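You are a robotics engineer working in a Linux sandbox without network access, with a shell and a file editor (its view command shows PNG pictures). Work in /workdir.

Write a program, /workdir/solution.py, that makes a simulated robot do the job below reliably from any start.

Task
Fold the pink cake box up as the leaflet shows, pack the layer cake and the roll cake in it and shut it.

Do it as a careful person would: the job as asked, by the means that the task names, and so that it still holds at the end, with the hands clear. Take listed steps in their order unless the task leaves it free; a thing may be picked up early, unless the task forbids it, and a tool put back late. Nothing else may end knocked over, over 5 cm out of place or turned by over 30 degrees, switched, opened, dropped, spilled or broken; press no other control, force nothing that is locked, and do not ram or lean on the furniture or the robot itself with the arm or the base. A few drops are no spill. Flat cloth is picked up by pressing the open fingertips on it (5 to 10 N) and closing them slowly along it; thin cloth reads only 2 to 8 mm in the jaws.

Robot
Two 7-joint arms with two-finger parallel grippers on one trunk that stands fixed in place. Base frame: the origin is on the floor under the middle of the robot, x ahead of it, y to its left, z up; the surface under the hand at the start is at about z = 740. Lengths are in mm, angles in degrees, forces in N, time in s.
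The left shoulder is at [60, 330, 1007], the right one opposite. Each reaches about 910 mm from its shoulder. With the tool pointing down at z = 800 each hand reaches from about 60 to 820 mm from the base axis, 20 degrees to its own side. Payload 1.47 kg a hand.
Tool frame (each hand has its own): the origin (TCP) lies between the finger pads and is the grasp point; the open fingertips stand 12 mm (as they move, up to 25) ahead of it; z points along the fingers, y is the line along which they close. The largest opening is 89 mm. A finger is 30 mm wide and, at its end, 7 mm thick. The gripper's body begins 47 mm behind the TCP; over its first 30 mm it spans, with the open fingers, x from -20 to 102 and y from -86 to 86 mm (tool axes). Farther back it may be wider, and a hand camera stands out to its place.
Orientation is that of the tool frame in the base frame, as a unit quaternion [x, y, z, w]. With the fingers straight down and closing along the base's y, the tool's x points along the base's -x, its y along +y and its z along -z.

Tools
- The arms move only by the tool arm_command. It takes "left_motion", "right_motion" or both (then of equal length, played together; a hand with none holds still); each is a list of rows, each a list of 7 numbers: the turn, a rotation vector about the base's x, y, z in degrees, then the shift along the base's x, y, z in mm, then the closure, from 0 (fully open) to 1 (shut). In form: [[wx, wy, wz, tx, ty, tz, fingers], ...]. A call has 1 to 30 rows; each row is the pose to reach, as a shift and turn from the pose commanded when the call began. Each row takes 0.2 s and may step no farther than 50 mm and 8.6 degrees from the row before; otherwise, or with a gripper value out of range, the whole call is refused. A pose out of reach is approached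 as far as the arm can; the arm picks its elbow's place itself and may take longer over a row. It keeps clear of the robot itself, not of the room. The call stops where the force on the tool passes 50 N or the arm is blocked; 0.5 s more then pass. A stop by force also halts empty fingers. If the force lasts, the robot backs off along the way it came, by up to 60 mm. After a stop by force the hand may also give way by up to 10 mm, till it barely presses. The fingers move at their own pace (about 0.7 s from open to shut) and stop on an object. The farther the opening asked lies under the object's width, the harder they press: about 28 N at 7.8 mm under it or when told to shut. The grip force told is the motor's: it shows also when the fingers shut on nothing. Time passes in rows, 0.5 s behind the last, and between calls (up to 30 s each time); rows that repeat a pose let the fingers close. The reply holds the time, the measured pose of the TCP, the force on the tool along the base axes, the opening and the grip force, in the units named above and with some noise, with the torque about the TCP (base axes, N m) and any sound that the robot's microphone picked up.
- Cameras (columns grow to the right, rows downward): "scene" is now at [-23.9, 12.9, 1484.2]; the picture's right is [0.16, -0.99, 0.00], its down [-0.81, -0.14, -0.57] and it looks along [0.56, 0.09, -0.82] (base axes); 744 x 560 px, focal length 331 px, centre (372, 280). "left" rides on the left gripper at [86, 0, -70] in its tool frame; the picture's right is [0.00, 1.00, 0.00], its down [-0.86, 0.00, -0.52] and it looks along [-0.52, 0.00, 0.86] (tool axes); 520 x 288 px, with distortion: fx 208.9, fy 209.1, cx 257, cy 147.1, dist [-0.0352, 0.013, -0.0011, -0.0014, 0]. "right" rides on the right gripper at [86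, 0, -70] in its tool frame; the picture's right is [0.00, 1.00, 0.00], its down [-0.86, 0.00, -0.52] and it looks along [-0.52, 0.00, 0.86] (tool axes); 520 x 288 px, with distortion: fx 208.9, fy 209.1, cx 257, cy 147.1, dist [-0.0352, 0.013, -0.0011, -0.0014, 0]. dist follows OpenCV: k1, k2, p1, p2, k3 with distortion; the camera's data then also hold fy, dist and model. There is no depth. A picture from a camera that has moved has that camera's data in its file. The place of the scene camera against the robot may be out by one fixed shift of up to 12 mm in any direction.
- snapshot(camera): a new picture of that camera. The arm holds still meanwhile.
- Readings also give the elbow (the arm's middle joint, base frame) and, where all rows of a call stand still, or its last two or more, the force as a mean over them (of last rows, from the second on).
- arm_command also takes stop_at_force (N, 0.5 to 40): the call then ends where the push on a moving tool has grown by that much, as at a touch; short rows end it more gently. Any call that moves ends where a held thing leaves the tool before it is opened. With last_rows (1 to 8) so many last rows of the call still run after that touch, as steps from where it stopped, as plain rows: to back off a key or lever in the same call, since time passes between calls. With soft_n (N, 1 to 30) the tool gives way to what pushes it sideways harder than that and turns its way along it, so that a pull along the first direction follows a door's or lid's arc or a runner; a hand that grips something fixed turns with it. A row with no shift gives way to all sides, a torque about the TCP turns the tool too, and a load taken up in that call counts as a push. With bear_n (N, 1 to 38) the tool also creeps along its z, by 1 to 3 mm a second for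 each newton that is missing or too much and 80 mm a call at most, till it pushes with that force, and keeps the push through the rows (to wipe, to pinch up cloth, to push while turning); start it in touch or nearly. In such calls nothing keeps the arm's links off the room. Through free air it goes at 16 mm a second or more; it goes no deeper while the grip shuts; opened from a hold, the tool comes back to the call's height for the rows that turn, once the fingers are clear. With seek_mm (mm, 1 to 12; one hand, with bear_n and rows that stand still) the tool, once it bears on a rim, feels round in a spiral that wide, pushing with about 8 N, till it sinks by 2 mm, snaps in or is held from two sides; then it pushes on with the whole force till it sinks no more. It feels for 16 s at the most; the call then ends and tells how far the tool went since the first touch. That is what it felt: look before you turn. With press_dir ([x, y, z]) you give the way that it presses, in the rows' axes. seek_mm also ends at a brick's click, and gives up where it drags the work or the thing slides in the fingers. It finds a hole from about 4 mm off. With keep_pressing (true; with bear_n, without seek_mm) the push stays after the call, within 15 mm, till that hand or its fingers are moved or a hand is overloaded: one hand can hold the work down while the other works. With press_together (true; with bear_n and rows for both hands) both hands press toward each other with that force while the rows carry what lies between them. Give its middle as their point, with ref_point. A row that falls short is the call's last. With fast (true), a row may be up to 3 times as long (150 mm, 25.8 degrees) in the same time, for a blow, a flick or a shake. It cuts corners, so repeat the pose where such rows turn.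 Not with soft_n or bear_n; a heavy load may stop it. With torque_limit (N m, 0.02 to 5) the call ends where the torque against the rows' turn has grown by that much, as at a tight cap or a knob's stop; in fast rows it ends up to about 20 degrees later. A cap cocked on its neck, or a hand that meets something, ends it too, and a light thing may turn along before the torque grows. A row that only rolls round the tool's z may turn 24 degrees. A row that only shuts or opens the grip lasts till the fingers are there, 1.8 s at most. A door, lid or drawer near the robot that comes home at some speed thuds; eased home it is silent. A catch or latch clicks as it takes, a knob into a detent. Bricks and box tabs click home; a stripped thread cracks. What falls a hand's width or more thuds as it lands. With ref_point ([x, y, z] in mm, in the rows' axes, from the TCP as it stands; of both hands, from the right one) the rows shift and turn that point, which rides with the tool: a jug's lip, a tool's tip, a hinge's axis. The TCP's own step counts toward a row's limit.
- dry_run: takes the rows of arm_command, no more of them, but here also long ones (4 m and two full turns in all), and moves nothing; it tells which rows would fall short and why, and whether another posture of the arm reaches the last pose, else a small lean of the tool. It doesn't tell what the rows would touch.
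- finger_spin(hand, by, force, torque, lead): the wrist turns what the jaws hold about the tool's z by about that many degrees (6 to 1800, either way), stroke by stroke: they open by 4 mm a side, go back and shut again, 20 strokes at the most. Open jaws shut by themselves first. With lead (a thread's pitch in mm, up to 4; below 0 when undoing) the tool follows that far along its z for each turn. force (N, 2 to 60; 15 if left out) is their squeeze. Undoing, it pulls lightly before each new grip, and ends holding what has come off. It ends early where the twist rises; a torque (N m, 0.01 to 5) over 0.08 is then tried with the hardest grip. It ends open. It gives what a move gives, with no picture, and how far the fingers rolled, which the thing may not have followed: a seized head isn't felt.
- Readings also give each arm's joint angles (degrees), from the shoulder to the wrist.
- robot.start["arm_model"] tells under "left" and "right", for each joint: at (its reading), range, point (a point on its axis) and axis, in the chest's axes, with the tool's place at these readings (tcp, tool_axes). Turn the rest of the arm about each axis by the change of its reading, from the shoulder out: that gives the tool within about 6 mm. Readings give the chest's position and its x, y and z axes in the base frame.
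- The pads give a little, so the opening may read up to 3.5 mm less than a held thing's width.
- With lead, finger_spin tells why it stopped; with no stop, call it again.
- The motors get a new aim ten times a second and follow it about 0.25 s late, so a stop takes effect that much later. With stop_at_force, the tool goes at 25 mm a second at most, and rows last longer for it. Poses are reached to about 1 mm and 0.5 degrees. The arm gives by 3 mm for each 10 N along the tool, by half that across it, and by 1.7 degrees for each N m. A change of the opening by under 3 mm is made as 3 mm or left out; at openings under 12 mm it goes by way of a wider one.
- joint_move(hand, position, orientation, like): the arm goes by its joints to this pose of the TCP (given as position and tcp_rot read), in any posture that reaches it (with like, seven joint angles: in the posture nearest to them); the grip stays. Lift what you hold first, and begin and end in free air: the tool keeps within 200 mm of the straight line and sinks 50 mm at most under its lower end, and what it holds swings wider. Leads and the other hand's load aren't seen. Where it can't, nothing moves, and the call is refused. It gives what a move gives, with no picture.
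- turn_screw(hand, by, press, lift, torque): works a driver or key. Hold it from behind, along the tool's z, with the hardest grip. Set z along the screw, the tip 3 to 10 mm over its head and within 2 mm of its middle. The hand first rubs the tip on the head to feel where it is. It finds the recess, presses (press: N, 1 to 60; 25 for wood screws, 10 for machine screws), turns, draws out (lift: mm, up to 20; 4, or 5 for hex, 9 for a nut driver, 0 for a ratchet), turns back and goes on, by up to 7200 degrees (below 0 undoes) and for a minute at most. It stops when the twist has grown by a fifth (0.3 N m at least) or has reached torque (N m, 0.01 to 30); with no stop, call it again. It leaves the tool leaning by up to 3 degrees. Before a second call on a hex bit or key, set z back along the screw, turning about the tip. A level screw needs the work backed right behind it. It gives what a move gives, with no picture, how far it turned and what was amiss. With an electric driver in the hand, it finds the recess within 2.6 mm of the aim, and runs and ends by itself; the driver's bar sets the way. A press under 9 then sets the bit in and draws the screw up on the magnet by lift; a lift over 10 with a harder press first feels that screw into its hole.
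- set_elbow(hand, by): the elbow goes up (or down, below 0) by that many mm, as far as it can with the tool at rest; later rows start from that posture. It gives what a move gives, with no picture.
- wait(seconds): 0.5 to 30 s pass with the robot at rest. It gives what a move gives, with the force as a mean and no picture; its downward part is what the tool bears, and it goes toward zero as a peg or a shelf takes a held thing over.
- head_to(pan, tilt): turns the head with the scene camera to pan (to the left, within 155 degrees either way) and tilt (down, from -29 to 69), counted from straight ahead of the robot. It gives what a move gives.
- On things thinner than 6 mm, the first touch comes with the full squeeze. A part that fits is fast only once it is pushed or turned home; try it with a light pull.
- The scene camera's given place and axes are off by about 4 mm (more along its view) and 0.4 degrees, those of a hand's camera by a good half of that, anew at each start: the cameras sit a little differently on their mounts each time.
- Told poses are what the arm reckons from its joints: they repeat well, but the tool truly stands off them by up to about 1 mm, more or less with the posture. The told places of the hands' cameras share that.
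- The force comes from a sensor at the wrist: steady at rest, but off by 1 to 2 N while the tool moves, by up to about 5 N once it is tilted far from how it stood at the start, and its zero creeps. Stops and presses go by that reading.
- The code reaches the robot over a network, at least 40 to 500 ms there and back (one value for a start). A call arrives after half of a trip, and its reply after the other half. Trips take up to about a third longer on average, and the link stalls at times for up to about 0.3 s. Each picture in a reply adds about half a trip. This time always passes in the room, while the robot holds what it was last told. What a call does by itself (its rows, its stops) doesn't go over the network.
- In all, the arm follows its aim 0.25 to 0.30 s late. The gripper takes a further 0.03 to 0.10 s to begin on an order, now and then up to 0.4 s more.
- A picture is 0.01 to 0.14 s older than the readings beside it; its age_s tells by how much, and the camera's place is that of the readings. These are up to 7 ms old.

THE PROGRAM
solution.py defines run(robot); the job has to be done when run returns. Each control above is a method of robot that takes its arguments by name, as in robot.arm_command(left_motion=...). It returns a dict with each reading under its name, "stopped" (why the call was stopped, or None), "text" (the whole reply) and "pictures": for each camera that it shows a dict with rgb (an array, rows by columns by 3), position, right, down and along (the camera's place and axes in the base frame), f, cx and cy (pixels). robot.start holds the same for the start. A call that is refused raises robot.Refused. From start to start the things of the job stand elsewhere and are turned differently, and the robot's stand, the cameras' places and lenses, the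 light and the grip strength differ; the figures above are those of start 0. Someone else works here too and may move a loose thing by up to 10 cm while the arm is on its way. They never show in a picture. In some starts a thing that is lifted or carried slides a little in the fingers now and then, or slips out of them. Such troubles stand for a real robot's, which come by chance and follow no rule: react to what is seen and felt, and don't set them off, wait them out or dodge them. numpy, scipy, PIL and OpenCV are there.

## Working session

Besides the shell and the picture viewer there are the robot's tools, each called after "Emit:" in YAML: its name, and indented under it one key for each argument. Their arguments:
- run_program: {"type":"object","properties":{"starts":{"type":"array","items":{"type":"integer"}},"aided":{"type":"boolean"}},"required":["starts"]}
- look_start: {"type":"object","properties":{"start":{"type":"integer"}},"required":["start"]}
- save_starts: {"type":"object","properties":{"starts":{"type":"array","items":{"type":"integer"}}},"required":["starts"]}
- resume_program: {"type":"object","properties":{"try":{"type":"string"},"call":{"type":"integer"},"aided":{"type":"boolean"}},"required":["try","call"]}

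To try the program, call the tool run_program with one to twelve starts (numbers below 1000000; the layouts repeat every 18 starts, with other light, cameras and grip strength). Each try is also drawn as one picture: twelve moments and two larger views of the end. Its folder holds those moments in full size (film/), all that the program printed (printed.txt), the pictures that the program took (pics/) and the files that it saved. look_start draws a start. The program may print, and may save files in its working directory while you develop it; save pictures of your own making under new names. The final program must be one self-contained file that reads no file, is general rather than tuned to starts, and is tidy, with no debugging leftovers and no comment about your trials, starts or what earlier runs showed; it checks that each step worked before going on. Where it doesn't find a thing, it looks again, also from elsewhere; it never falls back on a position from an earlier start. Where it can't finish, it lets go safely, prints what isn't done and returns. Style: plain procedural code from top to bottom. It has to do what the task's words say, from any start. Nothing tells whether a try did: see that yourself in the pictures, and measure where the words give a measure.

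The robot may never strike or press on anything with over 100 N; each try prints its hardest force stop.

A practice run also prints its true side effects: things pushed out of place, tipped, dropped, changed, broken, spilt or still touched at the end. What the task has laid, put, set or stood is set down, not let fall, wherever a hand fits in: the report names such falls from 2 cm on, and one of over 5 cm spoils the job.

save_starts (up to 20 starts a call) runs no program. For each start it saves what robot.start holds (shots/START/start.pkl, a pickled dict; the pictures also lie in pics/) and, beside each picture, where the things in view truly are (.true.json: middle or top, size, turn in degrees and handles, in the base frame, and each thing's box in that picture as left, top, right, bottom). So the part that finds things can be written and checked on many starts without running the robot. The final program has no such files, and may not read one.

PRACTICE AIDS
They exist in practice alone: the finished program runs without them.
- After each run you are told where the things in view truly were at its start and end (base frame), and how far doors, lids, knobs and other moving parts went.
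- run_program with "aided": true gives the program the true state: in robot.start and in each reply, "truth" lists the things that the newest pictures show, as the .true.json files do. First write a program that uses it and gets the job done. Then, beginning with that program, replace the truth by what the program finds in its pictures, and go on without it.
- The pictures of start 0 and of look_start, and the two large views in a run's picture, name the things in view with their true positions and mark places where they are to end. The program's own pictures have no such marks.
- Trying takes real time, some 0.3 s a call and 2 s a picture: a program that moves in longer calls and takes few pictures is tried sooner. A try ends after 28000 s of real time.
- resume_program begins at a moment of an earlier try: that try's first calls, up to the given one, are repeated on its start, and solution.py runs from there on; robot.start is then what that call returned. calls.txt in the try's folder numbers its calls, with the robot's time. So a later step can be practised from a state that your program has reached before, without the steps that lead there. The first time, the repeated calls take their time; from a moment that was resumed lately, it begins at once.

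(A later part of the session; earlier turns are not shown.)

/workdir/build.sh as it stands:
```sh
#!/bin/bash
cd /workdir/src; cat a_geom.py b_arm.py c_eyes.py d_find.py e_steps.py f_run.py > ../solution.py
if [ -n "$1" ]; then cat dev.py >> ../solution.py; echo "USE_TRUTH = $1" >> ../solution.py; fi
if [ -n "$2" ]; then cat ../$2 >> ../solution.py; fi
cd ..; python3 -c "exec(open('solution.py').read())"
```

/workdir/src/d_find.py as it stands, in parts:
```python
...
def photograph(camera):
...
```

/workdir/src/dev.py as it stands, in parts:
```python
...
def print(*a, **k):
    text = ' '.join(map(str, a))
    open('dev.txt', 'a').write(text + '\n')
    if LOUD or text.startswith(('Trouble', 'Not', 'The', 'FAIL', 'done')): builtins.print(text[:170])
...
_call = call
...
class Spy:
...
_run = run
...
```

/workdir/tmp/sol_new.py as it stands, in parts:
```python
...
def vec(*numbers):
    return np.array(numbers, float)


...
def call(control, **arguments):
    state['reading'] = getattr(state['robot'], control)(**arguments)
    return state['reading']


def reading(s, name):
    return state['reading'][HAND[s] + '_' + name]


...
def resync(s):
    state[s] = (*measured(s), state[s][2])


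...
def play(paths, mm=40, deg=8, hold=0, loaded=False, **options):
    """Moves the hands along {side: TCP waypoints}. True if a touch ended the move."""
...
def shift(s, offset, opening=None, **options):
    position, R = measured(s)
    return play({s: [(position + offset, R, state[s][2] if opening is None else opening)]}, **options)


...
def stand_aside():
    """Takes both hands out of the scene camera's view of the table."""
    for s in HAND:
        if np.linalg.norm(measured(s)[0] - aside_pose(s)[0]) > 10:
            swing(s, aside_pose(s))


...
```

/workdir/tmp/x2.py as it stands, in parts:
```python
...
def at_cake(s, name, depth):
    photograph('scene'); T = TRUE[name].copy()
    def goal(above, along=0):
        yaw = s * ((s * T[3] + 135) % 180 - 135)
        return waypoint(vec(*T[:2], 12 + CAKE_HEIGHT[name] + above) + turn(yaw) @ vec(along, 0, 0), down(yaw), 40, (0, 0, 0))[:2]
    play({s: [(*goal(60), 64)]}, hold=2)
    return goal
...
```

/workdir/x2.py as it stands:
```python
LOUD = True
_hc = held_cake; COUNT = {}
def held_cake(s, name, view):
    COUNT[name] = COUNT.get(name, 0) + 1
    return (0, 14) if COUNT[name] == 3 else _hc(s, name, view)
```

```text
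truly, at the end (base frame, mm): pink cake box middle [550.0, -13.0, 741.0], turned -92.0 degrees; layer cake middle [731.0, 366.0, 769.0], turned -19.0 degrees; pink cake box inside top [554.0, -13.0, 742.0], turned -92.0 degrees; roll cake middle [678.0, -309.0, 769.0], turned -159.0 degrees; black work board middle [731.0, 365.0, 746.0], turned -19.0 degrees; red work board middle [679.0, -310.0, 746.0], turned -159.0 degrees; pink cake box right inner wall middle [542.0, -200.0, 741.0], turned to 0.0 degrees (shut 90.0, open 0.0); pink cake box right back ear middle [636.0, -138.0, 741.0], turned to 0.0 degrees (shut 90.0, open 0.0); pink cake box right lid wing middle [732.0, -129.0, 741.0], turned to 0.0 degrees (shut 90.0, open 0.0); pink cake box right wall top middle [544.0, -169.0, 741.0], turned to 0.0 degrees (shut 90.0, open 0.0); pink cake box right outer wall middle [545.0, -138.0, 741.0], turned to 0.0 degrees (shut 90.0, open 0.0); pink cake box left inner wall middle [557.0, 174.0, 741.0], turned to 0.0 degrees (shut 90.0, open 0.0); pink cake box left back ear middle [646.0, 105.0, 741.0], turned to 0.0 degrees (shut 90.0, open 0.0); pink cake box left lid wing middle [740.0, 89.0, 741.0], turned to 0.0 degrees (shut 90.0, open 0.0); pink cake box left wall top middle [556.0, 143.0, 741.0], turned to 0.0 degrees (shut 90.0, open 0.0); pink cake box right front ear middle [454.0, -131.0, 741.0], turned to -0.0 degrees (shut 90.0, open 0.0)
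truly, parts that move: pink cake box left front ear turns from 90 (shut) to 0 (open) degrees: -0 at the start, -0 to -0 on the way, -0 at the end; pink cake box left inner wall turns from 90 (shut) to 0 (open) degrees: 0 at the start, 0 to 0 on the way, 0 at the end; pink cake box right inner wall turns from 90 (shut) to 0 (open) degrees: 0 at the start, 0 to 0 on the way, 0 at the end; pink cake box right front ear turns from 90 (shut) to 0 (open) degrees: -0 at the start, -0 to -0 on the way, -0 at the end; pink cake box right wall top turns from 90 (shut) to 0 (open) degrees: 0 at the start, 0 to 0 on the way, 0 at the end; pink cake box left back ear turns from 90 (shut) to 0 (open) degrees: 0 at the start, 0 to 0 on the way, 0 at the end; pink cake box left lid wing turns from 90 (shut) to 0 (open) degrees: 0 at the start, 0 to 0 on the way, 0 at the end; pink cake box left wall top turns from 90 (shut) to 0 (open) degrees: 0 at the start, 0 to 0 on the way, 0 at the end
l C33[35.3/5.3] |r |m |r |m 35.3/5.2
r C33[35.3/4.3] |r 3s:35.3/4.2>35.3/4.6 |m |r |m 35.0/4.7
The box is folded, packed and shut.

start 24: the program ran to its end; ended at 278 s after 134 calls; force stops 0; side effects: none; picture: runs/148_start24/film.png
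truly, at the start (base frame, mm): pink cake box middle [547.0, 90.0, 741.0], turned -106.0 degrees; layer cake middle [638.0, 435.0, 769.0], turned -50.0 degrees; pink cake box inside top [550.0, 88.0, 742.0], turned -106.0 degrees; roll cake middle [618.0, -220.0, 769.0], turned -93.0 degrees; pink cake box right inner wall middle [495.0, -90.0, 741.0], turned to 0.0 degrees (shut 90.0, open 0.0); pink cake box right wall top middle [503.0, -61.0, 741.0], turned to 0.0 degrees (shut 90.0, open 0.0); pink cake box right outer wall middle [512.0, -31.0, 741.0], turned to 0.0 degrees (shut 90.0, open 0.0); pink cake box right front ear middle [425.0, -2.0, 741.0], turned to -0.0 degrees (shut 90.0, open 0.0); pink cake box right back ear middle [600.0, -53.0, 741.0], turned to 0.0 degrees (shut 90.0, open 0.0); red work board middle [618.0, -220.0, 746.0], turned -93.0 degrees; pink cake box front wall middle [458.0, 115.0, 741.0], turned to 0.0 degrees (shut 90.0, open 0.0); pink cake box left front ear middle [493.0, 232.0, 741.0], turned to -0.0 degrees (shut 90.0, open 0.0); pink cake box back wall middle [635.0, 64.0, 741.0], turned to -0.0 degrees (shut 90.0, open 0.0); pink cake box right lid wing middle [695.0, -67.0, 741.0], turned to 0.0 degrees (shut 90.0, open 0.0); pink cake box left outer wall middle [581.0, 210.0, 741.0], turned to 0.0 degrees (shut 90.0, open 0.0); pink cake box left wall top middle [590.0, 240.0, 741.0], turned to 0.0 degrees (shut 90.0, open 0.0)
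truly, at the end (base frame, mm): pink cake box middle [547.0, 90.0, 741.0], turned -106.0 degrees; layer cake middle [638.0, 436.0, 769.0], turned -50.0 degrees; pink cake box inside top [550.0, 88.0, 742.0], turned -106.0 degrees; roll cake middle [618.0, -221.0, 769.0], turned -93.0 degrees; black work board middle [638.0, 435.0, 746.0], turned -50.0 degrees; red work board middle [618.0, -220.0, 746.0], turned -93.0 degrees; pink cake box right back ear middle [600.0, -53.0, 741.0], turned to 0.0 degrees (shut 90.0, open 0.0); pink cake box left inner wall middle [598.0, 269.0, 741.0], turned to 0.0 degrees (shut 90.0, open 0.0); pink cake box right lid wing middle [695.0, -67.0, 741.0], turned to 0.0 degrees (shut 90.0, open 0.0); pink cake box right inner wall middle [495.0, -90.0, 741.0], turned to 0.0 degrees (shut 90.0, open 0.0); pink cake box right wall top middle [503.0, -61.0, 741.0], turned to 0.0 degrees (shut 90.0, open 0.0); pink cake box left wall top middle [590.0, 240.0, 741.0], turned to 0.0 degrees (shut 90.0, open 0.0); pink cake box right outer wall middle [512.0, -31.0, 741.0], turned to 0.0 degrees (shut 90.0, open 0.0); pink cake box left outer wall middle [581.0, 210.0, 741.0], turned to 0.0 degrees (shut 90.0, open 0.0); pink cake box left front ear middle [493.0, 232.0, 741.0], turned to -0.0 degrees (shut 90.0, open 0.0); pink cake box left back ear middle [668.0, 181.0, 741.0], turned to 0.0 degrees (shut 90.0, open 0.0)
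truly, parts that move: pink cake box right inner wall turns from 90 (shut) to 0 (open) degrees: 0 at the start, 0 to 0 on the way, 0 at the end; pink cake box right wall top turns from 90 (shut) to 0 (open) degrees: 0 at the start, 0 to 0 on the way, 0 at the end; pink cake box right outer wall turns from 90 (shut) to 0 (open) degrees: 0 at the start, 0 to 0 on the way, 0 at the end; pink cake box right front ear turns from 90 (shut) to 0 (open) degrees: -0 at the start, -0 to -0 on the way, -0 at the end; pink cake box right back ear turns from 90 (shut) to 0 (open) degrees: 0 at the start, 0 to 0 on the way, 0 at the end; pink cake box front wall turns from 90 (shut) to 0 (open) degrees: 0 at the start, 0 to 0 on the way, 0 at the end; pink cake box left front ear turns from 90 (shut) to 0 (open) degrees: -0 at the start, -0 to -0 on the way, -0 at the end; pink cake box back wall turns from 90 (shut) to 0 (open) degrees: -0 at the start, -0 to -0 on the way, -0 at the end
l C33[34.5/6.2] |r |m |r |m 33.9/6.4
r C33[34.5/5.5] |r |m |r |m 34.5/6.2
The box is folded, packed and shut.

start 42: the program ran to its end; ended at 279 s after 143 calls; force stops 0; side effects: none; picture: runs/148_start42/film.png
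truly, at the start (base frame, mm): pink cake box middle [547.0, 90.0, 741.0], turned -106.0 degrees; layer cake middle [638.0, 435.0, 769.0], turned -50.0 degrees; pink cake box inside top [550.0, 88.0, 742.0], turned -106.0 degrees; roll cake middle [618.0, -220.0, 769.0], turned -93.0 degrees
truly, at the end (base frame, mm): pink cake box middle [547.0, 90.0, 741.0], turned -106.0 degrees; layer cake middle [638.0, 436.0, 769.0], turned -50.0 degrees; pink cake box inside top [550.0, 88.0, 742.0], turned -106.0 degrees; roll cake middle [618.0, -220.0, 769.0], turned -93.0 degrees; red work board middle [618.0, -220.0, 746.0], turned -93.0 degrees; black work board middle [641.0, 435.0, 746.0], turned -50.0 degrees; pink cake box right back ear middle [600.0, -53.0, 741.0], turned to 0.0 degrees (shut 90.0, open 0.0); pink cake box right lid wing middle [695.0, -67.0, 741.0], turned to 0.0 degrees (shut 90.0, open 0.0); pink cake box left inner wall middle [598.0, 269.0, 741.0], turned to 0.0 degrees (shut 90.0, open 0.0); pink cake box right inner wall middle [495.0, -90.0, 741.0], turned to 0.0 degrees (shut 90.0, open 0.0); pink cake box right wall top middle [503.0, -61.0, 741.0], turned to 0.0 degrees (shut 90.0, open 0.0); pink cake box left wall top middle [590.0, 240.0, 741.0], turned to 0.0 degrees (shut 90.0, open 0.0); pink cake box right outer wall middle [512.0, -31.0, 741.0], turned to 0.0 degrees (shut 90.0, open 0.0); pink cake box left outer wall middle [581.0, 210.0, 741.0], turned to 0.0 degrees (shut 90.0, open 0.0); pink cake box left front ear middle [493.0, 232.0, 741.0], turned to -0.0 degrees (shut 90.0, open 0.0); pink cake box left back ear middle [668.0, 181.0, 741.0], turned to 0.0 degrees (shut 90.0, open 0.0)
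truly, parts that move: pink cake box left front ear turns from 90 (shut) to 0 (open) degrees: -0 at the start, -0 to -0 on the way, -0 at the end; pink cake box left inner wall turns from 90 (shut) to 0 (open) degrees: 0 at the start, 0 to 0 on the way, 0 at the end; pink cake box left wall top turns from 90 (shut) to 0 (open) degrees: 0 at the start, 0 to 0 on the way, 0 at the end; pink cake box left outer wall turns from 90 (shut) to 0 (open) degrees: 0 at the start, 0 to 0 on the way, 0 at the end; pink cake box front wall turns from 90 (shut) to 0 (open) degrees: 0 at the start, 0 to 0 on the way, 0 at the end; pink cake box left back ear turns from 90 (shut) to 0 (open) degrees: 0 at the start, 0 to 0 on the way, 0 at the end; pink cake box left lid wing turns from 90 (shut) to 0 (open) degrees: 0 at the start, 0 to 0 on the way, 0 at the end; pink cake box back wall turns from 90 (shut) to 0 (open) degrees: -0 at the start, -0 to -0 on the way, -0 at the end
l C33[34.0/5.9] |r |m |r |m 34.4/6.3
r C33[34.9/4.8] |r |m |r |m 34.9/4.9
The box is folded, packed and shut.
```

```bash
cd /workdir
for r in 126 127 128 129 130 131; do ls -d runs/${r}_* | sed 's/.*start//' | tr '\n' ' '; echo "<- $r"; done; for d in runs/126_* ; do echo $d; cut -c1-420 $d/printed.txt | head -2; done | head -20
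```

```text
11 12 4 <- 126
11 12 <- 127
11 12 4 6 <- 128
8 <- 129
8 <- 130
8 <- 131
runs/126_start11
The box is folded, packed and shut.
done layer [273.2 246.7 -23. ] roll  [ -67.  -326.1   72. ]
runs/126_start12
The box is folded, packed and shut.
done layer [ 32.5 332.7  86. ] roll  [ 202.6 -342.7  -86. ]
runs/126_start4
The box is folded, packed and shut.
done layer [-24.2 430.6 -42. ] roll  [ 226.7 -209.2  -47. ]
```

```bash
cd /workdir; for d in runs/126_* runs/128_*; do echo $d; grep -i "cake" $d/dev.txt | cut -c1-330 | head -2; done; cat xg.py | tail -25
```

```text
runs/126_start11
runs/126_start12
runs/126_start4
runs/128_start11
runs/128_start12
runs/128_start4
runs/128_start6
exec(open('/workdir/xg0.py').read())
print = builtins.print
def cake_true(name):
    t = state['reading']['truth']; t = t.get('things', t) if isinstance(t, dict) else t
    return next(x for x in t if x['name'] == name)
WAYS = dict(centred=(0, 0, 50), off3=(3, 0, 50), near=(0, 0, 43), far=(0, 0, 75), yaw6=(0, 6, 52), off9=(9, 0, 64))
def pack_and_shut():
  for s, name, w, depth in ((1, 'layer cake', 37.6, 25), (-1, 'roll cake', 37.6, 23)):
    goal = at_cake(s, name, depth); out = {k: '' for k in WAYS}; p, R = goal(-depth); play({s: [(p, R, 64)]}, hold=2, mm=25)
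    rawv(s, [(41, 0)] * 3)
    for n in range(9):
      for k, (off, yaw, frm) in WAYS.items():
        sign = 1 if n % 2 else -1
        play({s: [(p, R, frm)]}, hold=1)
        p = p + sign * off * R[:, 1]; R = turn(sign * yaw) @ R
        if off or yaw: play({s: [(p, R, frm)]}, hold=1)
        S = rawv(s, [(w, 0)] * 7); resync(s); F = reading(s, 'gripper_force')
        out[k] += 'S' if S else 'o' if reading(s, 'gripper_width') < w - 0.6 else '.'
    print(name[:5], ' '.join('%s %s' % kv for kv in out.items()), 'F %.1f' % F)
    rawv(s, [(56, 0)]); resync(s); shift(s, vec(0, 0, 80), 56)
  stand_aside(); call('head_to', pan=150, tilt=-20); photograph('scene'); photograph('left'); photograph('right')grep: runs/128_start11/dev.txt: No such file or directory
grep: runs/128_start12/dev.txt: No such file or directory
grep: runs/128_start4/dev.txt: No such file or directory
grep: runs/128_start6/dev.txt: No such file or directory
```

```bash
cd /workdir; for d in runs/126_* runs/127_* runs/128_*; do echo $d; grep -v "^The box\|^done" $d/printed.txt | cut -c1-300 | head -3; done | head -40; ls runs | grep -E "^13[2-9]|^14[01]" | sed 's/_start/ /' | awk '{a[$1]=a[$1]" "$2} END {for (k in a) print k":"a[k]}' | sort
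```

```text
runs/126_start11
runs/126_start12
runs/126_start4
runs/127_start11
runs/127_start12
Not done: could not find the things (a hand fell short of its pose); the steps after it are left undone.
The right hand could not move away freely: a hand fell short of its pose
runs/128_start11
layer 2.0s:1.0/7.1 1.8s:1.4/6.5 1.1s:1.4/7.0 1.4s:-0.1/2.2
roll  1.6s:2.0/9.2 1.7s:2.0/9.2 1.6s:2.0/9.4 1.5s:2.0/9.2 1.6s:2.0/9.2 1.6s:2.0/9.1 1.9s:2.0/9.1 1.7s:2.0/9.4 1.7s:2.0/9.2 1.6s:2.0/9.1 1.6s:2.0/8.8 1.7s:2.0/9.6
runs/128_start12
layer 1.1s:1.4/7.2 1.1s:0.4/1.6
roll  1.7s:1.4/9.9 1.7s:2.1/9.0 1.9s:2.1/9.0 1.8s:2.1/8.3 1.7s:2.1/9.0 1.7s:2.1/9.0 1.9s:2.1/8.5 1.9s:2.1/9.3 1.7s:2.1/9.1 1.6s:2.1/9.1 1.7s:2.1/9.0 2.1s:1.4/9.0
runs/128_start4
layer 1.4s:1.3/7.3 1.4s:1.3/6.5 1.6s:1.3/6.8 2.0s:1.7/5.9 1.5s:1.7/6.0 2.0s:1.3/6.5 1.3s:1.3/6.7 1.2s:1.3/6.0 S12.7s:0.0/2.8
roll  1.3s:2.3/8.0 1.3s:2.0/9.1 2.1s:2.3/7.9 2.0s:2.0/8.4 2.0s:2.3/7.5 2.0s:2.0/8.5 1.3s:2.0/9.2 2.0s:2.3/7.8 1.8s:2.0/8.5 2.1s:2.3/7.5 2.0s:2.0/8.7 2.1s:2.3/7.3
runs/128_start6
layer 1.2s:0.3/1.6
roll  1.8s:1.6/6.7 2.0s:1.6/7.1 2.2s:1.3/6.7 1.5s:1.3/7.2 S12.5s:0.3/2.0
132: 8
133: 8
134: 15
135: 198 200 201 204 205 206 207 209 210 211 212 213
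136: 201
137: 201
138: 201
139: 201
140: 211
141: 201
```

```bash
cd /workdir; cat xg0.py - > xf0.py <<'EOF'
import os
def series(s, name, ways, rounds=5, squeeze_by=9.4):
    rng = np.random.default_rng(int.from_bytes(os.urandom(4), 'little'))
    goal = at_cake(s, name, 0); p, R = goal(-26); play({s: [(p, R, 64)]}, mm=15, hold=2)
    asked, out = 42 - squeeze_by, []
    def go(o, hold=2, dz=0, **k): return play({s: [(p + (0, 0, dz), R, o)]}, hold=hold, **k)
    for n in range(rounds):
        for k in rng.permutation(list(ways)):
            ways[k](go, asked, s, p, R)
            _call('wait', seconds=0.5); F = reading(s, 'gripper_force'); _call('wait', seconds=0.5); F = (F + reading(s, 'gripper_force')) / 2
            out.append('%s%.1f/%.1f' % (k, reading(s, 'gripper_width') - asked, F))
            resync(s)
            if F < (4.2 if name[0] == 'l' else 3.3): out[-1] += '!'; asked -= 2 if F > 2.5 else 3
            if asked < 21: break
        if asked < 21: break
    builtins.print(name[0], ' '.join(out))
    go(56); shift(s, vec(0, 0, 80), 56)
def run(robot):
    _run(Spy(robot))
    stand_aside(); call('head_to', pan=150, tilt=-20); photograph('scene'); photograph('left'); photograph('right')
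def pack_and_shut():
    for s, name in ((1, 'layer cake'), (-1, 'roll cake')): series(s, name, WAYS)
EOF
cat xf0.py - > tmp/x2.py <<'EOF'
def A(go, w, *_): go(64); go(50); go(47); go(w, 6)
def B(go, w, *_): go(64); go(47); go(47); _call('wait', seconds=1); go(w, 6)
def C(go, w, *_): go(64); go(w, 6)
WAYS = dict(A=A, B=B, C=C)
EOF
./build.sh False tmp/x2.py
```

```text
(no output)
```

Emit:
run_program:
  starts: [320,322,217,4,6,11]
  aided: true

```text
start 320: the program ran to its end; ended at 272 s after 189 calls; force stops 0; side effects: none; picture: runs/149_start320/film.png
truly, at the start (base frame, mm): pink cake box middle [516.0, -43.0, 741.0], turned -80.0 degrees; layer cake middle [698.0, 249.0, 769.0], turned 117.0 degrees; pink cake box inside top [520.0, -43.0, 742.0], turned -80.0 degrees; roll cake middle [633.0, -381.0, 769.0], turned -122.0 degrees; pink cake box left inner wall middle [483.0, 141.0, 741.0], turned to 0.0 degrees (shut 90.0, open 0.0); pink cake box left wall top middle [489.0, 111.0, 741.0], turned to 0.0 degrees (shut 90.0, open 0.0); pink cake box left outer wall middle [494.0, 80.0, 741.0], turned to 0.0 degrees (shut 90.0, open 0.0); pink cake box left front ear middle [405.0, 61.0, 741.0], turned to -0.0 degrees (shut 90.0, open 0.0); pink cake box right front ear middle [447.0, -179.0, 741.0], turned to -0.0 degrees (shut 90.0, open 0.0); pink cake box left back ear middle [584.0, 92.0, 741.0], turned to 0.0 degrees (shut 90.0, open 0.0); pink cake box right inner wall middle [548.0, -228.0, 741.0], turned to 0.0 degrees (shut 90.0, open 0.0); pink cake box right wall top middle [543.0, -197.0, 741.0], turned to 0.0 degrees (shut 90.0, open 0.0); pink cake box right outer wall middle [537.0, -167.0, 741.0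], turned to 0.0 degrees (shut 90.0, open 0.0); pink cake box front wall middle [425.0, -59.0, 741.0], turned to 0.0 degrees (shut 90.0, open 0.0); pink cake box back wall middle [607.0, -27.0, 741.0], turned to -0.0 degrees (shut 90.0, open 0.0); pink cake box left lid wing middle [680.0, 97.0, 741.0], turned to 0.0 degrees (shut 90.0, open 0.0)
truly, at the end (base frame, mm): pink cake box right front ear middle [447.0, -179.0, 741.0], turned to -0.0 degrees (shut 90.0, open 0.0)
truly, parts that move: pink cake box left inner wall turns from 90 (shut) to 0 (open) degrees: 0 at the start, 0 to 0 on the way, 0 at the end; pink cake box left wall top turns from 90 (shut) to 0 (open) degrees: 0 at the start, 0 to 0 on the way, 0 at the end; pink cake box left outer wall turns from 90 (shut) to 0 (open) degrees: 0 at the start, 0 to 0 on the way, 0 at the end; pink cake box left front ear turns from 90 (shut) to 0 (open) degrees: -0 at the start, -0 to -0 on the way, -0 at the end; pink cake box right front ear turns from 90 (shut) to 0 (open) degrees: -0 at the start, -0 to -0 on the way, -0 at the end; pink cake box left back ear turns from 90 (shut) to 0 (open) degrees: 0 at the start, 0 to 0 on the way, 0 at the end; pink cake box right inner wall turns from 90 (shut) to 0 (open) degrees: 0 at the start, 0 to 0 on the way, 0 at the end; pink cake box right wall top turns from 90 (shut) to 0 (open) degrees: 0 at the start, 0 to 0 on the way, 0 at the end
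l A1.7/6.2 B1.7/6.0 C1.7/5.4 A1.3/6.0 B1.3/6.0 C1.7/5.8 B1.7/5.5 C1.7/5.8 A1.7/5.8 C1.7/5.7 B1.7/5.7 A1.7/6.1 C1.7/5.8 B1.7/5.2 A1.7/5.4
r C1.3/6.2 A1.3/5.9 B1.3/6.3 A2.1/5.1 C1.3/6.5 B1.7/6.1 C1.7/5.7 B1.7/5.8 A1.7/5.6 B1.7/6.0 A1.7/5.6 C1.7/5.5 C1.7/5.7 A1.7/5.6 B1.7/5.7
The box is folded, packed and shut.

start 322: the program ran to its end; ended at 357 s after 193 calls; force stops 0; side effects: layer cake broken; roll cake broken; picture: runs/149_start322/film.png
truly, at the start (base frame, mm): pink cake box middle [539.0, 96.0, 741.0], turned -58.0 degrees; layer cake middle [681.0, 433.0, 769.0], turned -65.0 degrees; pink cake box inside top [542.0, 98.0, 742.0], turned -58.0 degrees; roll cake middle [705.0, -133.0, 769.0], turned 30.0 degrees; pink cake box left inner wall middle [439.0, 255.0, 741.0], turned to 0.0 degrees (shut 90.0, open 0.0); pink cake box left wall top middle [456.0, 228.0, 741.0], turned to 0.0 degrees (shut 90.0, open 0.0); pink cake box left back ear middle [551.0, 247.0, 741.0], turned to 0.0 degrees (shut 90.0, open 0.0); pink cake box left outer wall middle [472.0, 202.0, 741.0], turned to 0.0 degrees (shut 90.0, open 0.0); pink cake box left lid wing middle [639.0, 287.0, 741.0], turned to 0.0 degrees (shut 90.0, open 0.0); pink cake box left front ear middle [397.0, 151.0, 741.0], turned to -0.0 degrees (shut 90.0, open 0.0); pink cake box back wall middle [617.0, 145.0, 741.0], turned to -0.0 degrees (shut 90.0, open 0.0); black work board middle [681.0, 433.0, 746.0], turned -65.0 degrees; pink cake box lid middle [695.0, 193.0, 741.0], turned to 0.0 degrees (shut 90.0, open 0.0); pink cake box front wall middle [460.0, 47.0, 741.0], turned to 0.0 degrees (shut 90.0, open 0.0); pink cake box tuck flap middle [769.0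, 240.0, 741.0], turned to -0.0 degrees (shut 90.0, open 0.0)
truly, at the end (base frame, mm): pink cake box left inner wall middle [439.0, 255.0, 741.0], turned to 0.0 degrees (shut 90.0, open 0.0); pink cake box left wall top middle [456.0, 228.0, 741.0], turned to 0.0 degrees (shut 90.0, open 0.0); pink cake box left outer wall middle [472.0, 202.0, 741.0], turned to 0.0 degrees (shut 90.0, open 0.0); pink cake box left front ear middle [397.0, 151.0, 741.0], turned to -0.0 degrees (shut 90.0, open 0.0)
truly, parts that move: pink cake box left inner wall turns from 90 (shut) to 0 (open) degrees: 0 at the start, 0 to 0 on the way, 0 at the end; pink cake box left wall top turns from 90 (shut) to 0 (open) degrees: 0 at the start, 0 to 0 on the way, 0 at the end; pink cake box left back ear turns from 90 (shut) to 0 (open) degrees: 0 at the start, 0 to 0 on the way, 0 at the end; pink cake box left outer wall turns from 90 (shut) to 0 (open) degrees: 0 at the start, 0 to 0 on the way, 0 at the end; pink cake box left lid wing turns from 90 (shut) to 0 (open) degrees: 0 at the start, 0 to 0 on the way, 0 at the end; pink cake box left front ear turns from 90 (shut) to 0 (open) degrees: -0 at the start, -0 to -0 on the way, -0 at the end; pink cake box back wall turns from 90 (shut) to 0 (open) degrees: -0 at the start, -0 to -0 on the way, -0 at the end; pink cake box lid turns from 90 (shut) to 0 (open) degrees: 0 at the start, 0 to 0 on the way, 0 at the end
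l A1.4/5.2 C1.0/5.2 B1.8/4.6 C1.4/4.9 A0.6/2.5! B1.6/5.4 A1.6/5.4 B1.6/5.3 C1.6/5.8 A1.6/5.1 B1.6/5.5 C1.6/5.7 A1.6/4.9 B1.6/5.9 C1.6/5.4
r C1.0/4.6 B1.4/3.6 A0.6/0.6! B0.8/2.5! A1.6/5.1 C0.4/2.0! B1.0/3.8 A1.4/3.6 C1.0/4.2 B1.0/3.7 A1.4/3.2! C1.8/6.8 B1.4/7.2 A1.8/7.2 C1.8/5.8
The box is folded, packed and shut.

start 217: the program ran to its end; ended at 283 s after 197 calls; force stops 0; side effects: layer cake broken; roll cake broken; picture: runs/149_start217/film.png
truly, at the start (base frame, mm): pink cake box middle [550.0, -13.0, 741.0], turned -92.0 degrees; layer cake middle [731.0, 365.0, 769.0], turned -19.0 degrees; pink cake box inside top [554.0, -13.0, 742.0], turned -92.0 degrees; roll cake middle [679.0, -310.0, 769.0], turned -159.0 degrees; pink cake box right front ear middle [454.0, -131.0, 741.0], turned to -0.0 degrees (shut 90.0, open 0.0); pink cake box right inner wall middle [542.0, -200.0, 741.0], turned to 0.0 degrees (shut 90.0, open 0.0); pink cake box right wall top middle [544.0, -169.0, 741.0], turned to 0.0 degrees (shut 90.0, open 0.0); pink cake box right outer wall middle [545.0, -138.0, 741.0], turned to 0.0 degrees (shut 90.0, open 0.0); pink cake box front wall middle [458.0, -9.0, 741.0], turned to 0.0 degrees (shut 90.0, open 0.0); pink cake box right back ear middle [636.0, -138.0, 741.0], turned to 0.0 degrees (shut 90.0, open 0.0); red work board middle [679.0, -310.0, 746.0], turned -159.0 degrees
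truly, at the end (base frame, mm): 
truly, parts that move: pink cake box right front ear turns from 90 (shut) to 0 (open) degrees: -0 at the start, -0 to -0 on the way, -0 at the end; pink cake box right inner wall turns from 90 (shut) to 0 (open) degrees: 0 at the start, 0 to 0 on the way, 0 at the end; pink cake box right wall top turns from 90 (shut) to 0 (open) degrees: 0 at the start, 0 to 0 on the way, 0 at the end; pink cake box right outer wall turns from 90 (shut) to 0 (open) degrees: 0 at the start, 0 to 0 on the way, 0 at the end; pink cake box front wall turns from 90 (shut) to 0 (open) degrees: 0 at the start, 0 to 0 on the way, 0 at the end; pink cake box right back ear turns from 90 (shut) to 0 (open) degrees: 0 at the start, 0 to 0 on the way, 0 at the end; pink cake box left front ear turns from 90 (shut) to 0 (open) degrees: -0 at the start, -0 to -0 on the way, -0 at the end; pink cake box left inner wall turns from 90 (shut) to 0 (open) degrees: 0 at the start, 0 to 0 on the way, 0 at the end
l B0.5/1.6! A1.7/4.4 C0.3/1.8! A1.5/4.0! B1.8/7.6 C2.1/6.9 C2.1/6.8 B1.8/7.8 A1.8/7.2 C1.8/7.2 B1.8/7.7 A2.1/6.9 A2.1/6.8 C1.8/7.5 B1.8/8.0
r A0.2/1.1! C0.8/2.8! B1.1/5.1 C0.5/2.8! B1.7/4.7 A0.8/3.5 C1.1/3.0! B1.9/5.1 A1.3/6.0 A1.6/5.6 B1.3/6.3 C1.6/6.2 C1.6/5.2 A1.6/6.0 B1.9/4.8
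The box is folded, packed and shut.

start 4: the program ran to its end; ended at 336 s after 197 calls; force stops 0; side effects: layer cake broken; roll cake broken; picture: runs/149_start4/film.png
truly, at the start (base frame, mm): pink cake box middle [562.0, -28.0, 741.0], turned -108.0 degrees; layer cake middle [671.0, 388.0, 769.0], turned -150.0 degrees; pink cake box inside top [566.0, -29.0, 742.0], turned -108.0 degrees; roll cake middle [711.0, -298.0, 769.0], turned -155.0 degrees; pink cake box left front ear middle [513.0, 116.0, 741.0], turned to -0.0 degrees (shut 90.0, open 0.0); pink cake box front wall middle [474.0, 1.0, 741.0], turned to 0.0 degrees (shut 90.0, open 0.0); pink cake box left outer wall middle [601.0, 91.0, 741.0], turned to 0.0 degrees (shut 90.0, open 0.0); pink cake box left wall top middle [610.0, 121.0, 741.0], turned to 0.0 degrees (shut 90.0, open 0.0); pink cake box left inner wall middle [620.0, 150.0, 741.0], turned to 0.0 degrees (shut 90.0, open 0.0); pink cake box right front ear middle [438.0, -115.0, 741.0], turned to -0.0 degrees (shut 90.0, open 0.0); pink cake box left back ear middle [686.0, 60.0, 741.0], turned to 0.0 degrees (shut 90.0, open 0.0); pink cake box back wall middle [650.0, -57.0, 741.0], turned to -0.0 degrees (shut 90.0, open 0.0); pink cake box right outer wall middle [523.0, -147.0, 741.0], turned to 0.0 degrees (shut 90.0, open 0.0); pink cake box right wall top middle [513.0, -176.0, 741.0], turned to 0.0 degrees (shut 90.0, open 0.0); black work board middle [671.0, 388.0, 746.0], turned -150.0 degrees
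truly, at the end (base frame, mm): pink cake box right front ear middle [438.0, -115.0, 741.0], turned to -0.0 degrees (shut 90.0, open 0.0)
truly, parts that move: pink cake box left front ear turns from 90 (shut) to 0 (open) degrees: -0 at the start, -0 to -0 on the way, -0 at the end; pink cake box front wall turns from 90 (shut) to 0 (open) degrees: 0 at the start, 0 to 0 on the way, 0 at the end; pink cake box left outer wall turns from 90 (shut) to 0 (open) degrees: 0 at the start, 0 to 0 on the way, 0 at the end; pink cake box left wall top turns from 90 (shut) to 0 (open) degrees: 0 at the start, 0 to 0 on the way, 0 at the end; pink cake box left inner wall turns from 90 (shut) to 0 (open) degrees: 0 at the start, 0 to 0 on the way, 0 at the end; pink cake box right front ear turns from 90 (shut) to 0 (open) degrees: -0 at the start, -0 to -0 on the way, -0 at the end; pink cake box left back ear turns from 90 (shut) to 0 (open) degrees: 0 at the start, 0 to 0 on the way, 0 at the end; pink cake box back wall turns from 90 (shut) to 0 (open) degrees: -0 at the start, -0 to -0 on the way, -0 at the end
l B0.7/1.0! C0.7/3.1! A1.6/4.8 C1.6/5.3 B0.3/2.5! A1.2/5.2 C1.2/5.2 B1.2/4.9 A1.2/5.4 B0.6/1.2! A1.5/5.2 C1.2/5.7 A1.5/5.5 B1.5/5.2 C1.5/4.8
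r B0.7/2.0! A1.3/4.5 C0.0/2.7! C1.3/4.0 B1.3/4.3 A1.3/4.3 C1.0/4.8 B1.3/4.0 A1.0/5.1 A1.3/3.9 C1.3/3.8 B1.0/4.8 A1.3/4.2 B1.3/3.8 C0.3/2.5!
The box is folded, packed and shut.

start 6: the program ran to its end; ended at 195 s after 118 calls; force stops 0; side effects: layer cake broken; roll cake broken; picture: runs/149_start6/film.png
truly, at the start (base frame, mm): pink cake box middle [547.0, 90.0, 741.0], turned -106.0 degrees; layer cake middle [638.0, 435.0, 769.0], turned -50.0 degrees; pink cake box inside top [550.0, 88.0, 742.0], turned -106.0 degrees; roll cake middle [618.0, -220.0, 769.0], turned -93.0 degrees; pink cake box right inner wall middle [495.0, -90.0, 741.0], turned to 0.0 degrees (shut 90.0, open 0.0); pink cake box right wall top middle [503.0, -61.0, 741.0], turned to 0.0 degrees (shut 90.0, open 0.0); pink cake box left front ear middle [493.0, 232.0, 741.0], turned to -0.0 degrees (shut 90.0, open 0.0); pink cake box right outer wall middle [512.0, -31.0, 741.0], turned to 0.0 degrees (shut 90.0, open 0.0); pink cake box right front ear middle [425.0, -2.0, 741.0], turned to -0.0 degrees (shut 90.0, open 0.0); pink cake box left inner wall middle [598.0, 269.0, 741.0], turned to 0.0 degrees (shut 90.0, open 0.0); pink cake box left wall top middle [590.0, 240.0, 741.0], turned to 0.0 degrees (shut 90.0, open 0.0); pink cake box left outer wall middle [581.0, 210.0, 741.0], turned to 0.0 degrees (shut 90.0, open 0.0); red work board middle [618.0, -220.0, 746.0], turned -93.0 degrees; pink cake box right back ear middle [600.0, -53.0, 741.0], turned to 0.0 degrees (shut 90.0, open 0.0); black work board middle [638.0, 435.0, 746.0], turned -50.0 degrees; pink cake box front wall middle [458.0, 115.0, 741.0], turned to 0.0 degrees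 (shut 90.0, open 0.0)
truly, at the end (base frame, mm): pink cake box front wall middle [458.0, 115.0, 741.0], turned to 0.0 degrees (shut 90.0, open 0.0)
truly, parts that move: pink cake box right inner wall turns from 90 (shut) to 0 (open) degrees: 0 at the start, 0 to 0 on the way, 0 at the end; pink cake box right wall top turns from 90 (shut) to 0 (open) degrees: 0 at the start, 0 to 0 on the way, 0 at the end; pink cake box left front ear turns from 90 (shut) to 0 (open) degrees: -0 at the start, -0 to -0 on the way, -0 at the end; pink cake box right outer wall turns from 90 (shut) to 0 (open) degrees: 0 at the start, 0 to 0 on the way, 0 at the end; pink cake box right front ear turns from 90 (shut) to 0 (open) degrees: -0 at the start, -0 to -0 on the way, -0 at the end; pink cake box left inner wall turns from 90 (shut) to 0 (open) degrees: 0 at the start, 0 to 0 on the way, 0 at the end; pink cake box left wall top turns from 90 (shut) to 0 (open) degrees: 0 at the start, 0 to 0 on the way, 0 at the end; pink cake box left outer wall turns from 90 (shut) to 0 (open) degrees: 0 at the start, 0 to 0 on the way, 0 at the end
l A0.7/1.0! C0.7/3.5! B1.3/7.3 C1.6/6.7 A1.3/7.2 B1.3/6.9 B0.3/1.6! C0.2/1.9! A0.5/2.1!
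r C0.0/0.8! B-0.7/5.5 A-0.4/5.0 B0.7/1.4! A1.3/4.2 C0.6/2.2! C0.9/2.1!
The box is folded, packed and shut.

start 11: the program ran to its end; ended at 205 s after 146 calls; force stops 0; side effects: layer cake broken; roll cake broken; picture: runs/149_start11/film.png
truly, at the start (base frame, mm): pink cake box middle [448.0, -61.0, 741.0], turned -58.0 degrees; layer cake middle [550.0, 293.0, 769.0], turned 99.0 degrees; pink cake box inside top [451.0, -59.0, 742.0], turned -58.0 degrees; roll cake middle [561.0, -373.0, 769.0], turned 14.0 degrees; pink cake box left back ear middle [461.0, 91.0, 741.0], turned to 0.0 degrees (shut 90.0, open 0.0); pink cake box left lid wing middle [548.0, 131.0, 741.0], turned to 0.0 degrees (shut 90.0, open 0.0); pink cake box left outer wall middle [382.0, 45.0, 741.0], turned to 0.0 degrees (shut 90.0, open 0.0); pink cake box right front ear middle [435.0, -212.0, 741.0], turned to -0.0 degrees (shut 90.0, open 0.0); pink cake box left wall top middle [365.0, 72.0, 741.0], turned to 0.0 degrees (shut 90.0, open 0.0); pink cake box back wall middle [526.0, -12.0, 741.0], turned to -0.0 degrees (shut 90.0, open 0.0); pink cake box left inner wall middle [349.0, 98.0, 741.0], turned to 0.0 degrees (shut 90.0, open 0.0); pink cake box lid middle [604.0, 37.0, 741.0], turned to 0.0 degrees (shut 90.0, open 0.0); pink cake box right inner wall middle [547.0, -219.0, 741.0], turned to 0.0 degrees (shut 90.0, open 0.0); pink cake box right wall top middle [530.0, -193.0, 741.0], turned to 0.0 degrees (shut 90.0, open 0.0); pink cake box right outer wall middle [514.0, -167.0, 741.0], turned to 0.0 degrees (shut 90.0, open 0.0); red work board middle [561.0, -373.0, 746.0], turned 14.0 degrees
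truly, at the end (base frame, mm): pink cake box middle [448.0, -61.0, 741.0], turned -58.0 degrees; pink cake box right front ear middle [435.0, -212.0, 741.0], turned to -0.0 degrees (shut 90.0, open 0.0); pink cake box front wall middle [369.0, -109.0, 741.0], turned to 0.0 degrees (shut 90.0, open 0.0); pink cake box left inner wall middle [349.0, 98.0, 741.0], turned to 0.0 degrees (shut 90.0, open 0.0)
truly, parts that move: pink cake box left back ear turns from 90 (shut) to 0 (open) degrees: 0 at the start, 0 to 0 on the way, 0 at the end; pink cake box left lid wing turns from 90 (shut) to 0 (open) degrees: 0 at the start, 0 to 0 on the way, 0 at the end; pink cake box left outer wall turns from 90 (shut) to 0 (open) degrees: 0 at the start, 0 to 0 on the way, 0 at the end; pink cake box right front ear turns from 90 (shut) to 0 (open) degrees: -0 at the start, -0 to -0 on the way, -0 at the end; pink cake box left wall top turns from 90 (shut) to 0 (open) degrees: 0 at the start, 0 to 0 on the way, 0 at the end; pink cake box back wall turns from 90 (shut) to 0 (open) degrees: -0 at the start, -0 to -0 on the way, -0 at the end; pink cake box left inner wall turns from 90 (shut) to 0 (open) degrees: 0 at the start, 0 to 0 on the way, 0 at the end; pink cake box lid turns from 90 (shut) to 0 (open) degrees: 0 at the start, 0 to 0 on the way, 0 at the end
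l A0.5/0.9! C0.8/3.2! B1.3/6.0 A0.5/1.6! B0.0/2.5! C1.2/3.5!
r A-0.6/2.4! C0.0/3.1! B1.3/3.8 B0.1/6.8 A1.3/3.6 C0.9/2.5! B1.5/5.2 C1.1/5.9 A0.8/2.1! A1.4/6.8 C1.4/6.8 B1.4/6.6 C1.4/7.2 A1.4/6.4 B1.4/6.5
The box is folded, packed and shut.
```

```bash
cd /workdir
for d in runs/135_* runs/142_* runs/143_* runs/145_*; do [ -f $d/dev.txt ] && echo -n "$(basename $d | sed 's/_start/:/') $(grep -m1 '  F ' $d/dev.txt | awk '{print $2"@"$4}' | cut -d/ -f1) s$(grep -m1 ' grip ' $d/dev.txt | sed 's/.*shut //;s/)//') | "; done; echo
```

```text
135:198 6.0@34.3 s22 | 135:200 6.0@34.3 s23 | 135:201 6.1@34.4 s14 | 135:204 6.0@34.4 s20 | 135:205 5.4@34.8 s22 | 135:206 6.2@33.9 s21 | 135:207 6.1@34.5 s18 | 135:209 5.7@33.5 s19 | 135:210 6.1@34.3 s21 | 135:211 6.4@34.4 s20 | 135:212 5.9@34.8 s18 | 135:213 6.6@34.0 s19 | 142:217 2.5@32.5 s18 | 142:220 5.7@34.5 s14 | 142:221 6.3@34.4 s23 | 142:226 6.2@34.4 s16 | 142:232 6.1@34.8 s21 | 142:233 6.3@34.3 s20 | 142:235 6.2@34.4 s22 | 142:238 5.8@34.6 s23 | 142:239 6.0@34.6 s20 | 142:244 5.7@34.4 s18 | 142:250 6.4@34.0 s23 | 142:251 5.8@34.5 s23 | 143:232 6.0@34.8 s21 | 145:314 6.5@34.4 s21 | 145:316 6.0@34.3 s21 | 145:317 6.2@34.0 s23 | 145:318 6.2@34.3 s21 | 145:319 6.0@34.4 s18 | 145:320 6.2@34.3 s20 | 145:321 6.0@34.8 s17 | 145:322 6.5@34.4 s22 | 145:323 6.3@34.4 s21 | 145:326 5.6@34.8 s19 | 145:332 5.8@34.8 s19 | 145:333 5.8@34.4 s23 | 
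```

```bash
cd /workdir; for d in runs/097_* runs/103_* runs/105_* runs/109_* runs/110_*; do [ -d $d ] && (echo "$d"; cat $d/printed.txt $d/dev.txt 2>/dev/null | grep -i "^layer\|^roll" | cut -c1-190 | head -2); done | head -50
```

```text
runs/097_start0
layer cake C(1.5 1.8 6.4):6.3/45 C(0.9 1.8 6.1):5.6/44 C(1.1 1.8 5.7):5.7/44 C(1.0 2.3 6.6):5.4/43 C(1.0 1.8 5.2):5.7/44 C(1.0 2.3 6.1):5.0/43 C(1.0 2.3 6.2):5.6/44 C(1.0 2.3 6.0):5.4/43 C(1
roll cake C(1.7 1.8 6.8):6.1/44 C(0.9 1.8 5.7):5.7/44 C(1.0 1.8 6.2):5.4/43 C(1.2 1.8 6.3):5.7/44 C(1.4 1.8 5.6):5.7/44 C(1.0 1.8 5.8):5.4/43 C(1.0 1.8 5.8):5.7/44 C(1.0 1.8 5.6):5.5/43 C(1.
runs/097_start11
layer cake C(1.7 1.0 6.7):6.0/43 C(1.2 -4.0 15.6)s2!:1.6/36 C(1.0 0.9 8.8):7.2/40 C(1.2 -3.0 18.0)s2!:3.3/33 C(1.1 0.1 14.7)s3!:1.6/28
roll cake C(1.8 1.4 7.0):7.0/46 CS1(1.8 0.6 6.0)s3!:1.4/35 C(1.5 2.7 10.1):9.8/45 C(1.2 2.3 11.0):9.5/45 C(1.0 2.3 10.8):9.1/44 C(1.0 1.9 11.5):9.5/44 C(1.9 2.7 8.7):8.2/42 C(1.9 2.3 9.6):9.
runs/097_start4
layer cake C(1.3 1.8 5.7):5.4/43 C(1.3 1.5 5.6):5.4/43 C(1.3 1.8 6.2):5.5/43 C(1.3 1.8 6.2):5.3/43 C(1.3 1.8 5.7):5.8/44 C(1.5 1.8 5.8):6.1/44 C(2.2 1.2 6.3):5.3/43 C(1.8 1.2 6.0):5.9/43 C(2
roll cake C(1.5 1.8 5.7):6.2/45 C(1.3 1.8 5.4):5.8/44 C(1.2 1.8 5.9):5.7/44 C(2.1 1.5 6.0):6.3/44 C(1.3 0.8 8.0)s2!:1.2/36 C(2.0 2.2 7.3):7.5/41 C(2.2 2.2 8.6):9.0/44 C(2.0 2.2 8.1):7.6/42 C
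runs/097_start6
layer cake C(1.3 0.8 8.0):5.4/43 C(2.4 1.2 3.4):3.6/39 CS1(1.9 0.7 1.4)!:1.4/33 C(2.0 1.5 8.0):8.8/40 C(2.0 1.5 8.7):8.9/41 C(1.3 1.2 11.1):7.6/38 C(2.2 1.5 8.1):7.4/38 C(2.0 1.2 8.7):8.7/40
roll cake C(2.0 1.2 6.1):5.8/43 C(1.7 -4.6 13.6)s1!:0.6/34 C(2.4 1.7 7.4):7.0/39 C(1.7 -1.1 22.2):2.5/30
runs/103_start1
layer air [-0.7 -0.7 -0.7] 2.2/6.6 2.5/5.8 2.5/5.9 2.2/7.1 2.5/6.5 2.5/6.3 2.2/6.9 2.5/6.2 2.5/5.9 2.2/7.3 2.5/6.8 2.5/5.8 2.2/7.2 2.5/6.1
roll  air [0.2 0.2 0.2] 2.8/6.6 2.3/6.9 2.8/6.4 2.8/6.1 2.3/7.2 2.8/6.3 2.8/6.0 2.3/7.4 2.8/6.8 2.8/5.9 2.8/5.7 2.3/7.0 2.8/6.0 2.8/6.0
runs/103_start11
layer air [-0.6 -0.6 -0.6] 1.3/6.8 1.3/6.2 0.9/6.5 S5s5!0.5/2.4
roll  air [0.3 0.3 0.3] 1.5/7.2 1.9/6.8 1.9/7.5 1.9/6.7 1.9/7.1 1.9/6.8 1.9/7.0 1.9/7.0 1.9/6.6 1.9/7.1 1.9/6.7 1.5/7.0 1.5/7.4 1.5/6.2
runs/103_start4
layer air [-0.6 -0.6 -0.6] 1.4/7.3 1.4/5.7 S50.4/3.1
roll  air [0.4 0.4 0.4] 1.8/7.2 1.8/7.4 1.8/6.7 1.8/6.8 1.8/7.2 2.1/6.3 1.8/6.9 1.8/7.2 1.8/7.2 1.8/6.4 1.8/6.4 1.8/7.2 1.8/7.0 1.8/7.2
runs/103_start43
layer air [-0.7 -0.7 -0.7] 2.4/8.1 2.0/8.2 2.4/7.5 2.0/8.5 2.4/7.1 2.4/7.1 2.4/7.3 2.4/6.9 2.0/8.5 2.4/7.2 2.4/7.1 2.4/6.9 2.4/6.8 2.4/7.2
roll  air [0.4 0.4 0.4] 2.3/6.5 1.8/6.6 2.3/5.8 2.3/6.0 2.3/5.3 2.3/5.5 1.8/5.8 2.3/6.2 2.3/5.6 2.3/5.8 2.3/5.8 2.3/5.6 1.8/6.2 1.8/5.9
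runs/103_start6
layer air [-0.6 -0.6 -0.6] 1.4/7.8 1.4/6.3 S50.4/2.2
roll  air [0.4 0.4 0.4] S50.4/1.9
runs/105_start11
layer air [0.2] 1.0/6.8 S5!0.2/1.5
roll  air [0.2] S5!-0.6/0.1
runs/105_start4
layer air [0.3] S5!0.3/1.5
roll  air [0.3] 1.4/7.6 1.7/6.6 1.7/7.0 1.7/6.8 1.7/6.9 1.4/7.4 1.7/6.5 1.4/6.8 1.4/7.5 1.7/7.0 1.7/6.3 1.4/6.5 1.4/6.9 1.7/6.0 1.7/6.4 1.4/6.8
runs/105_start6
layer air [0.3] 0.7/5.2 S5!-1.0/2.8
roll  air [0.3] 1.0/6.6 S50.7/0.9
runs/109_start10
runs/110_start10
```

```bash
cd /workdir
cat xf0.py - > tmp/x2.py <<'EOF'
def S(go, w, *_): go(64); go(64, 0, 45); go(0, 6, 45); go(64, 3, 45); go(64); go(47); go(w, 6)
def W(go, w, *_): go(64); go(89, 3); go(64); go(47); go(w, 6)
def N(go, w, *_): go(w + 12); go(w, 6)
WAYS = dict(S=S, W=W, N=N)
EOF
./build.sh False tmp/x2.py
```

```text
(no output)
```

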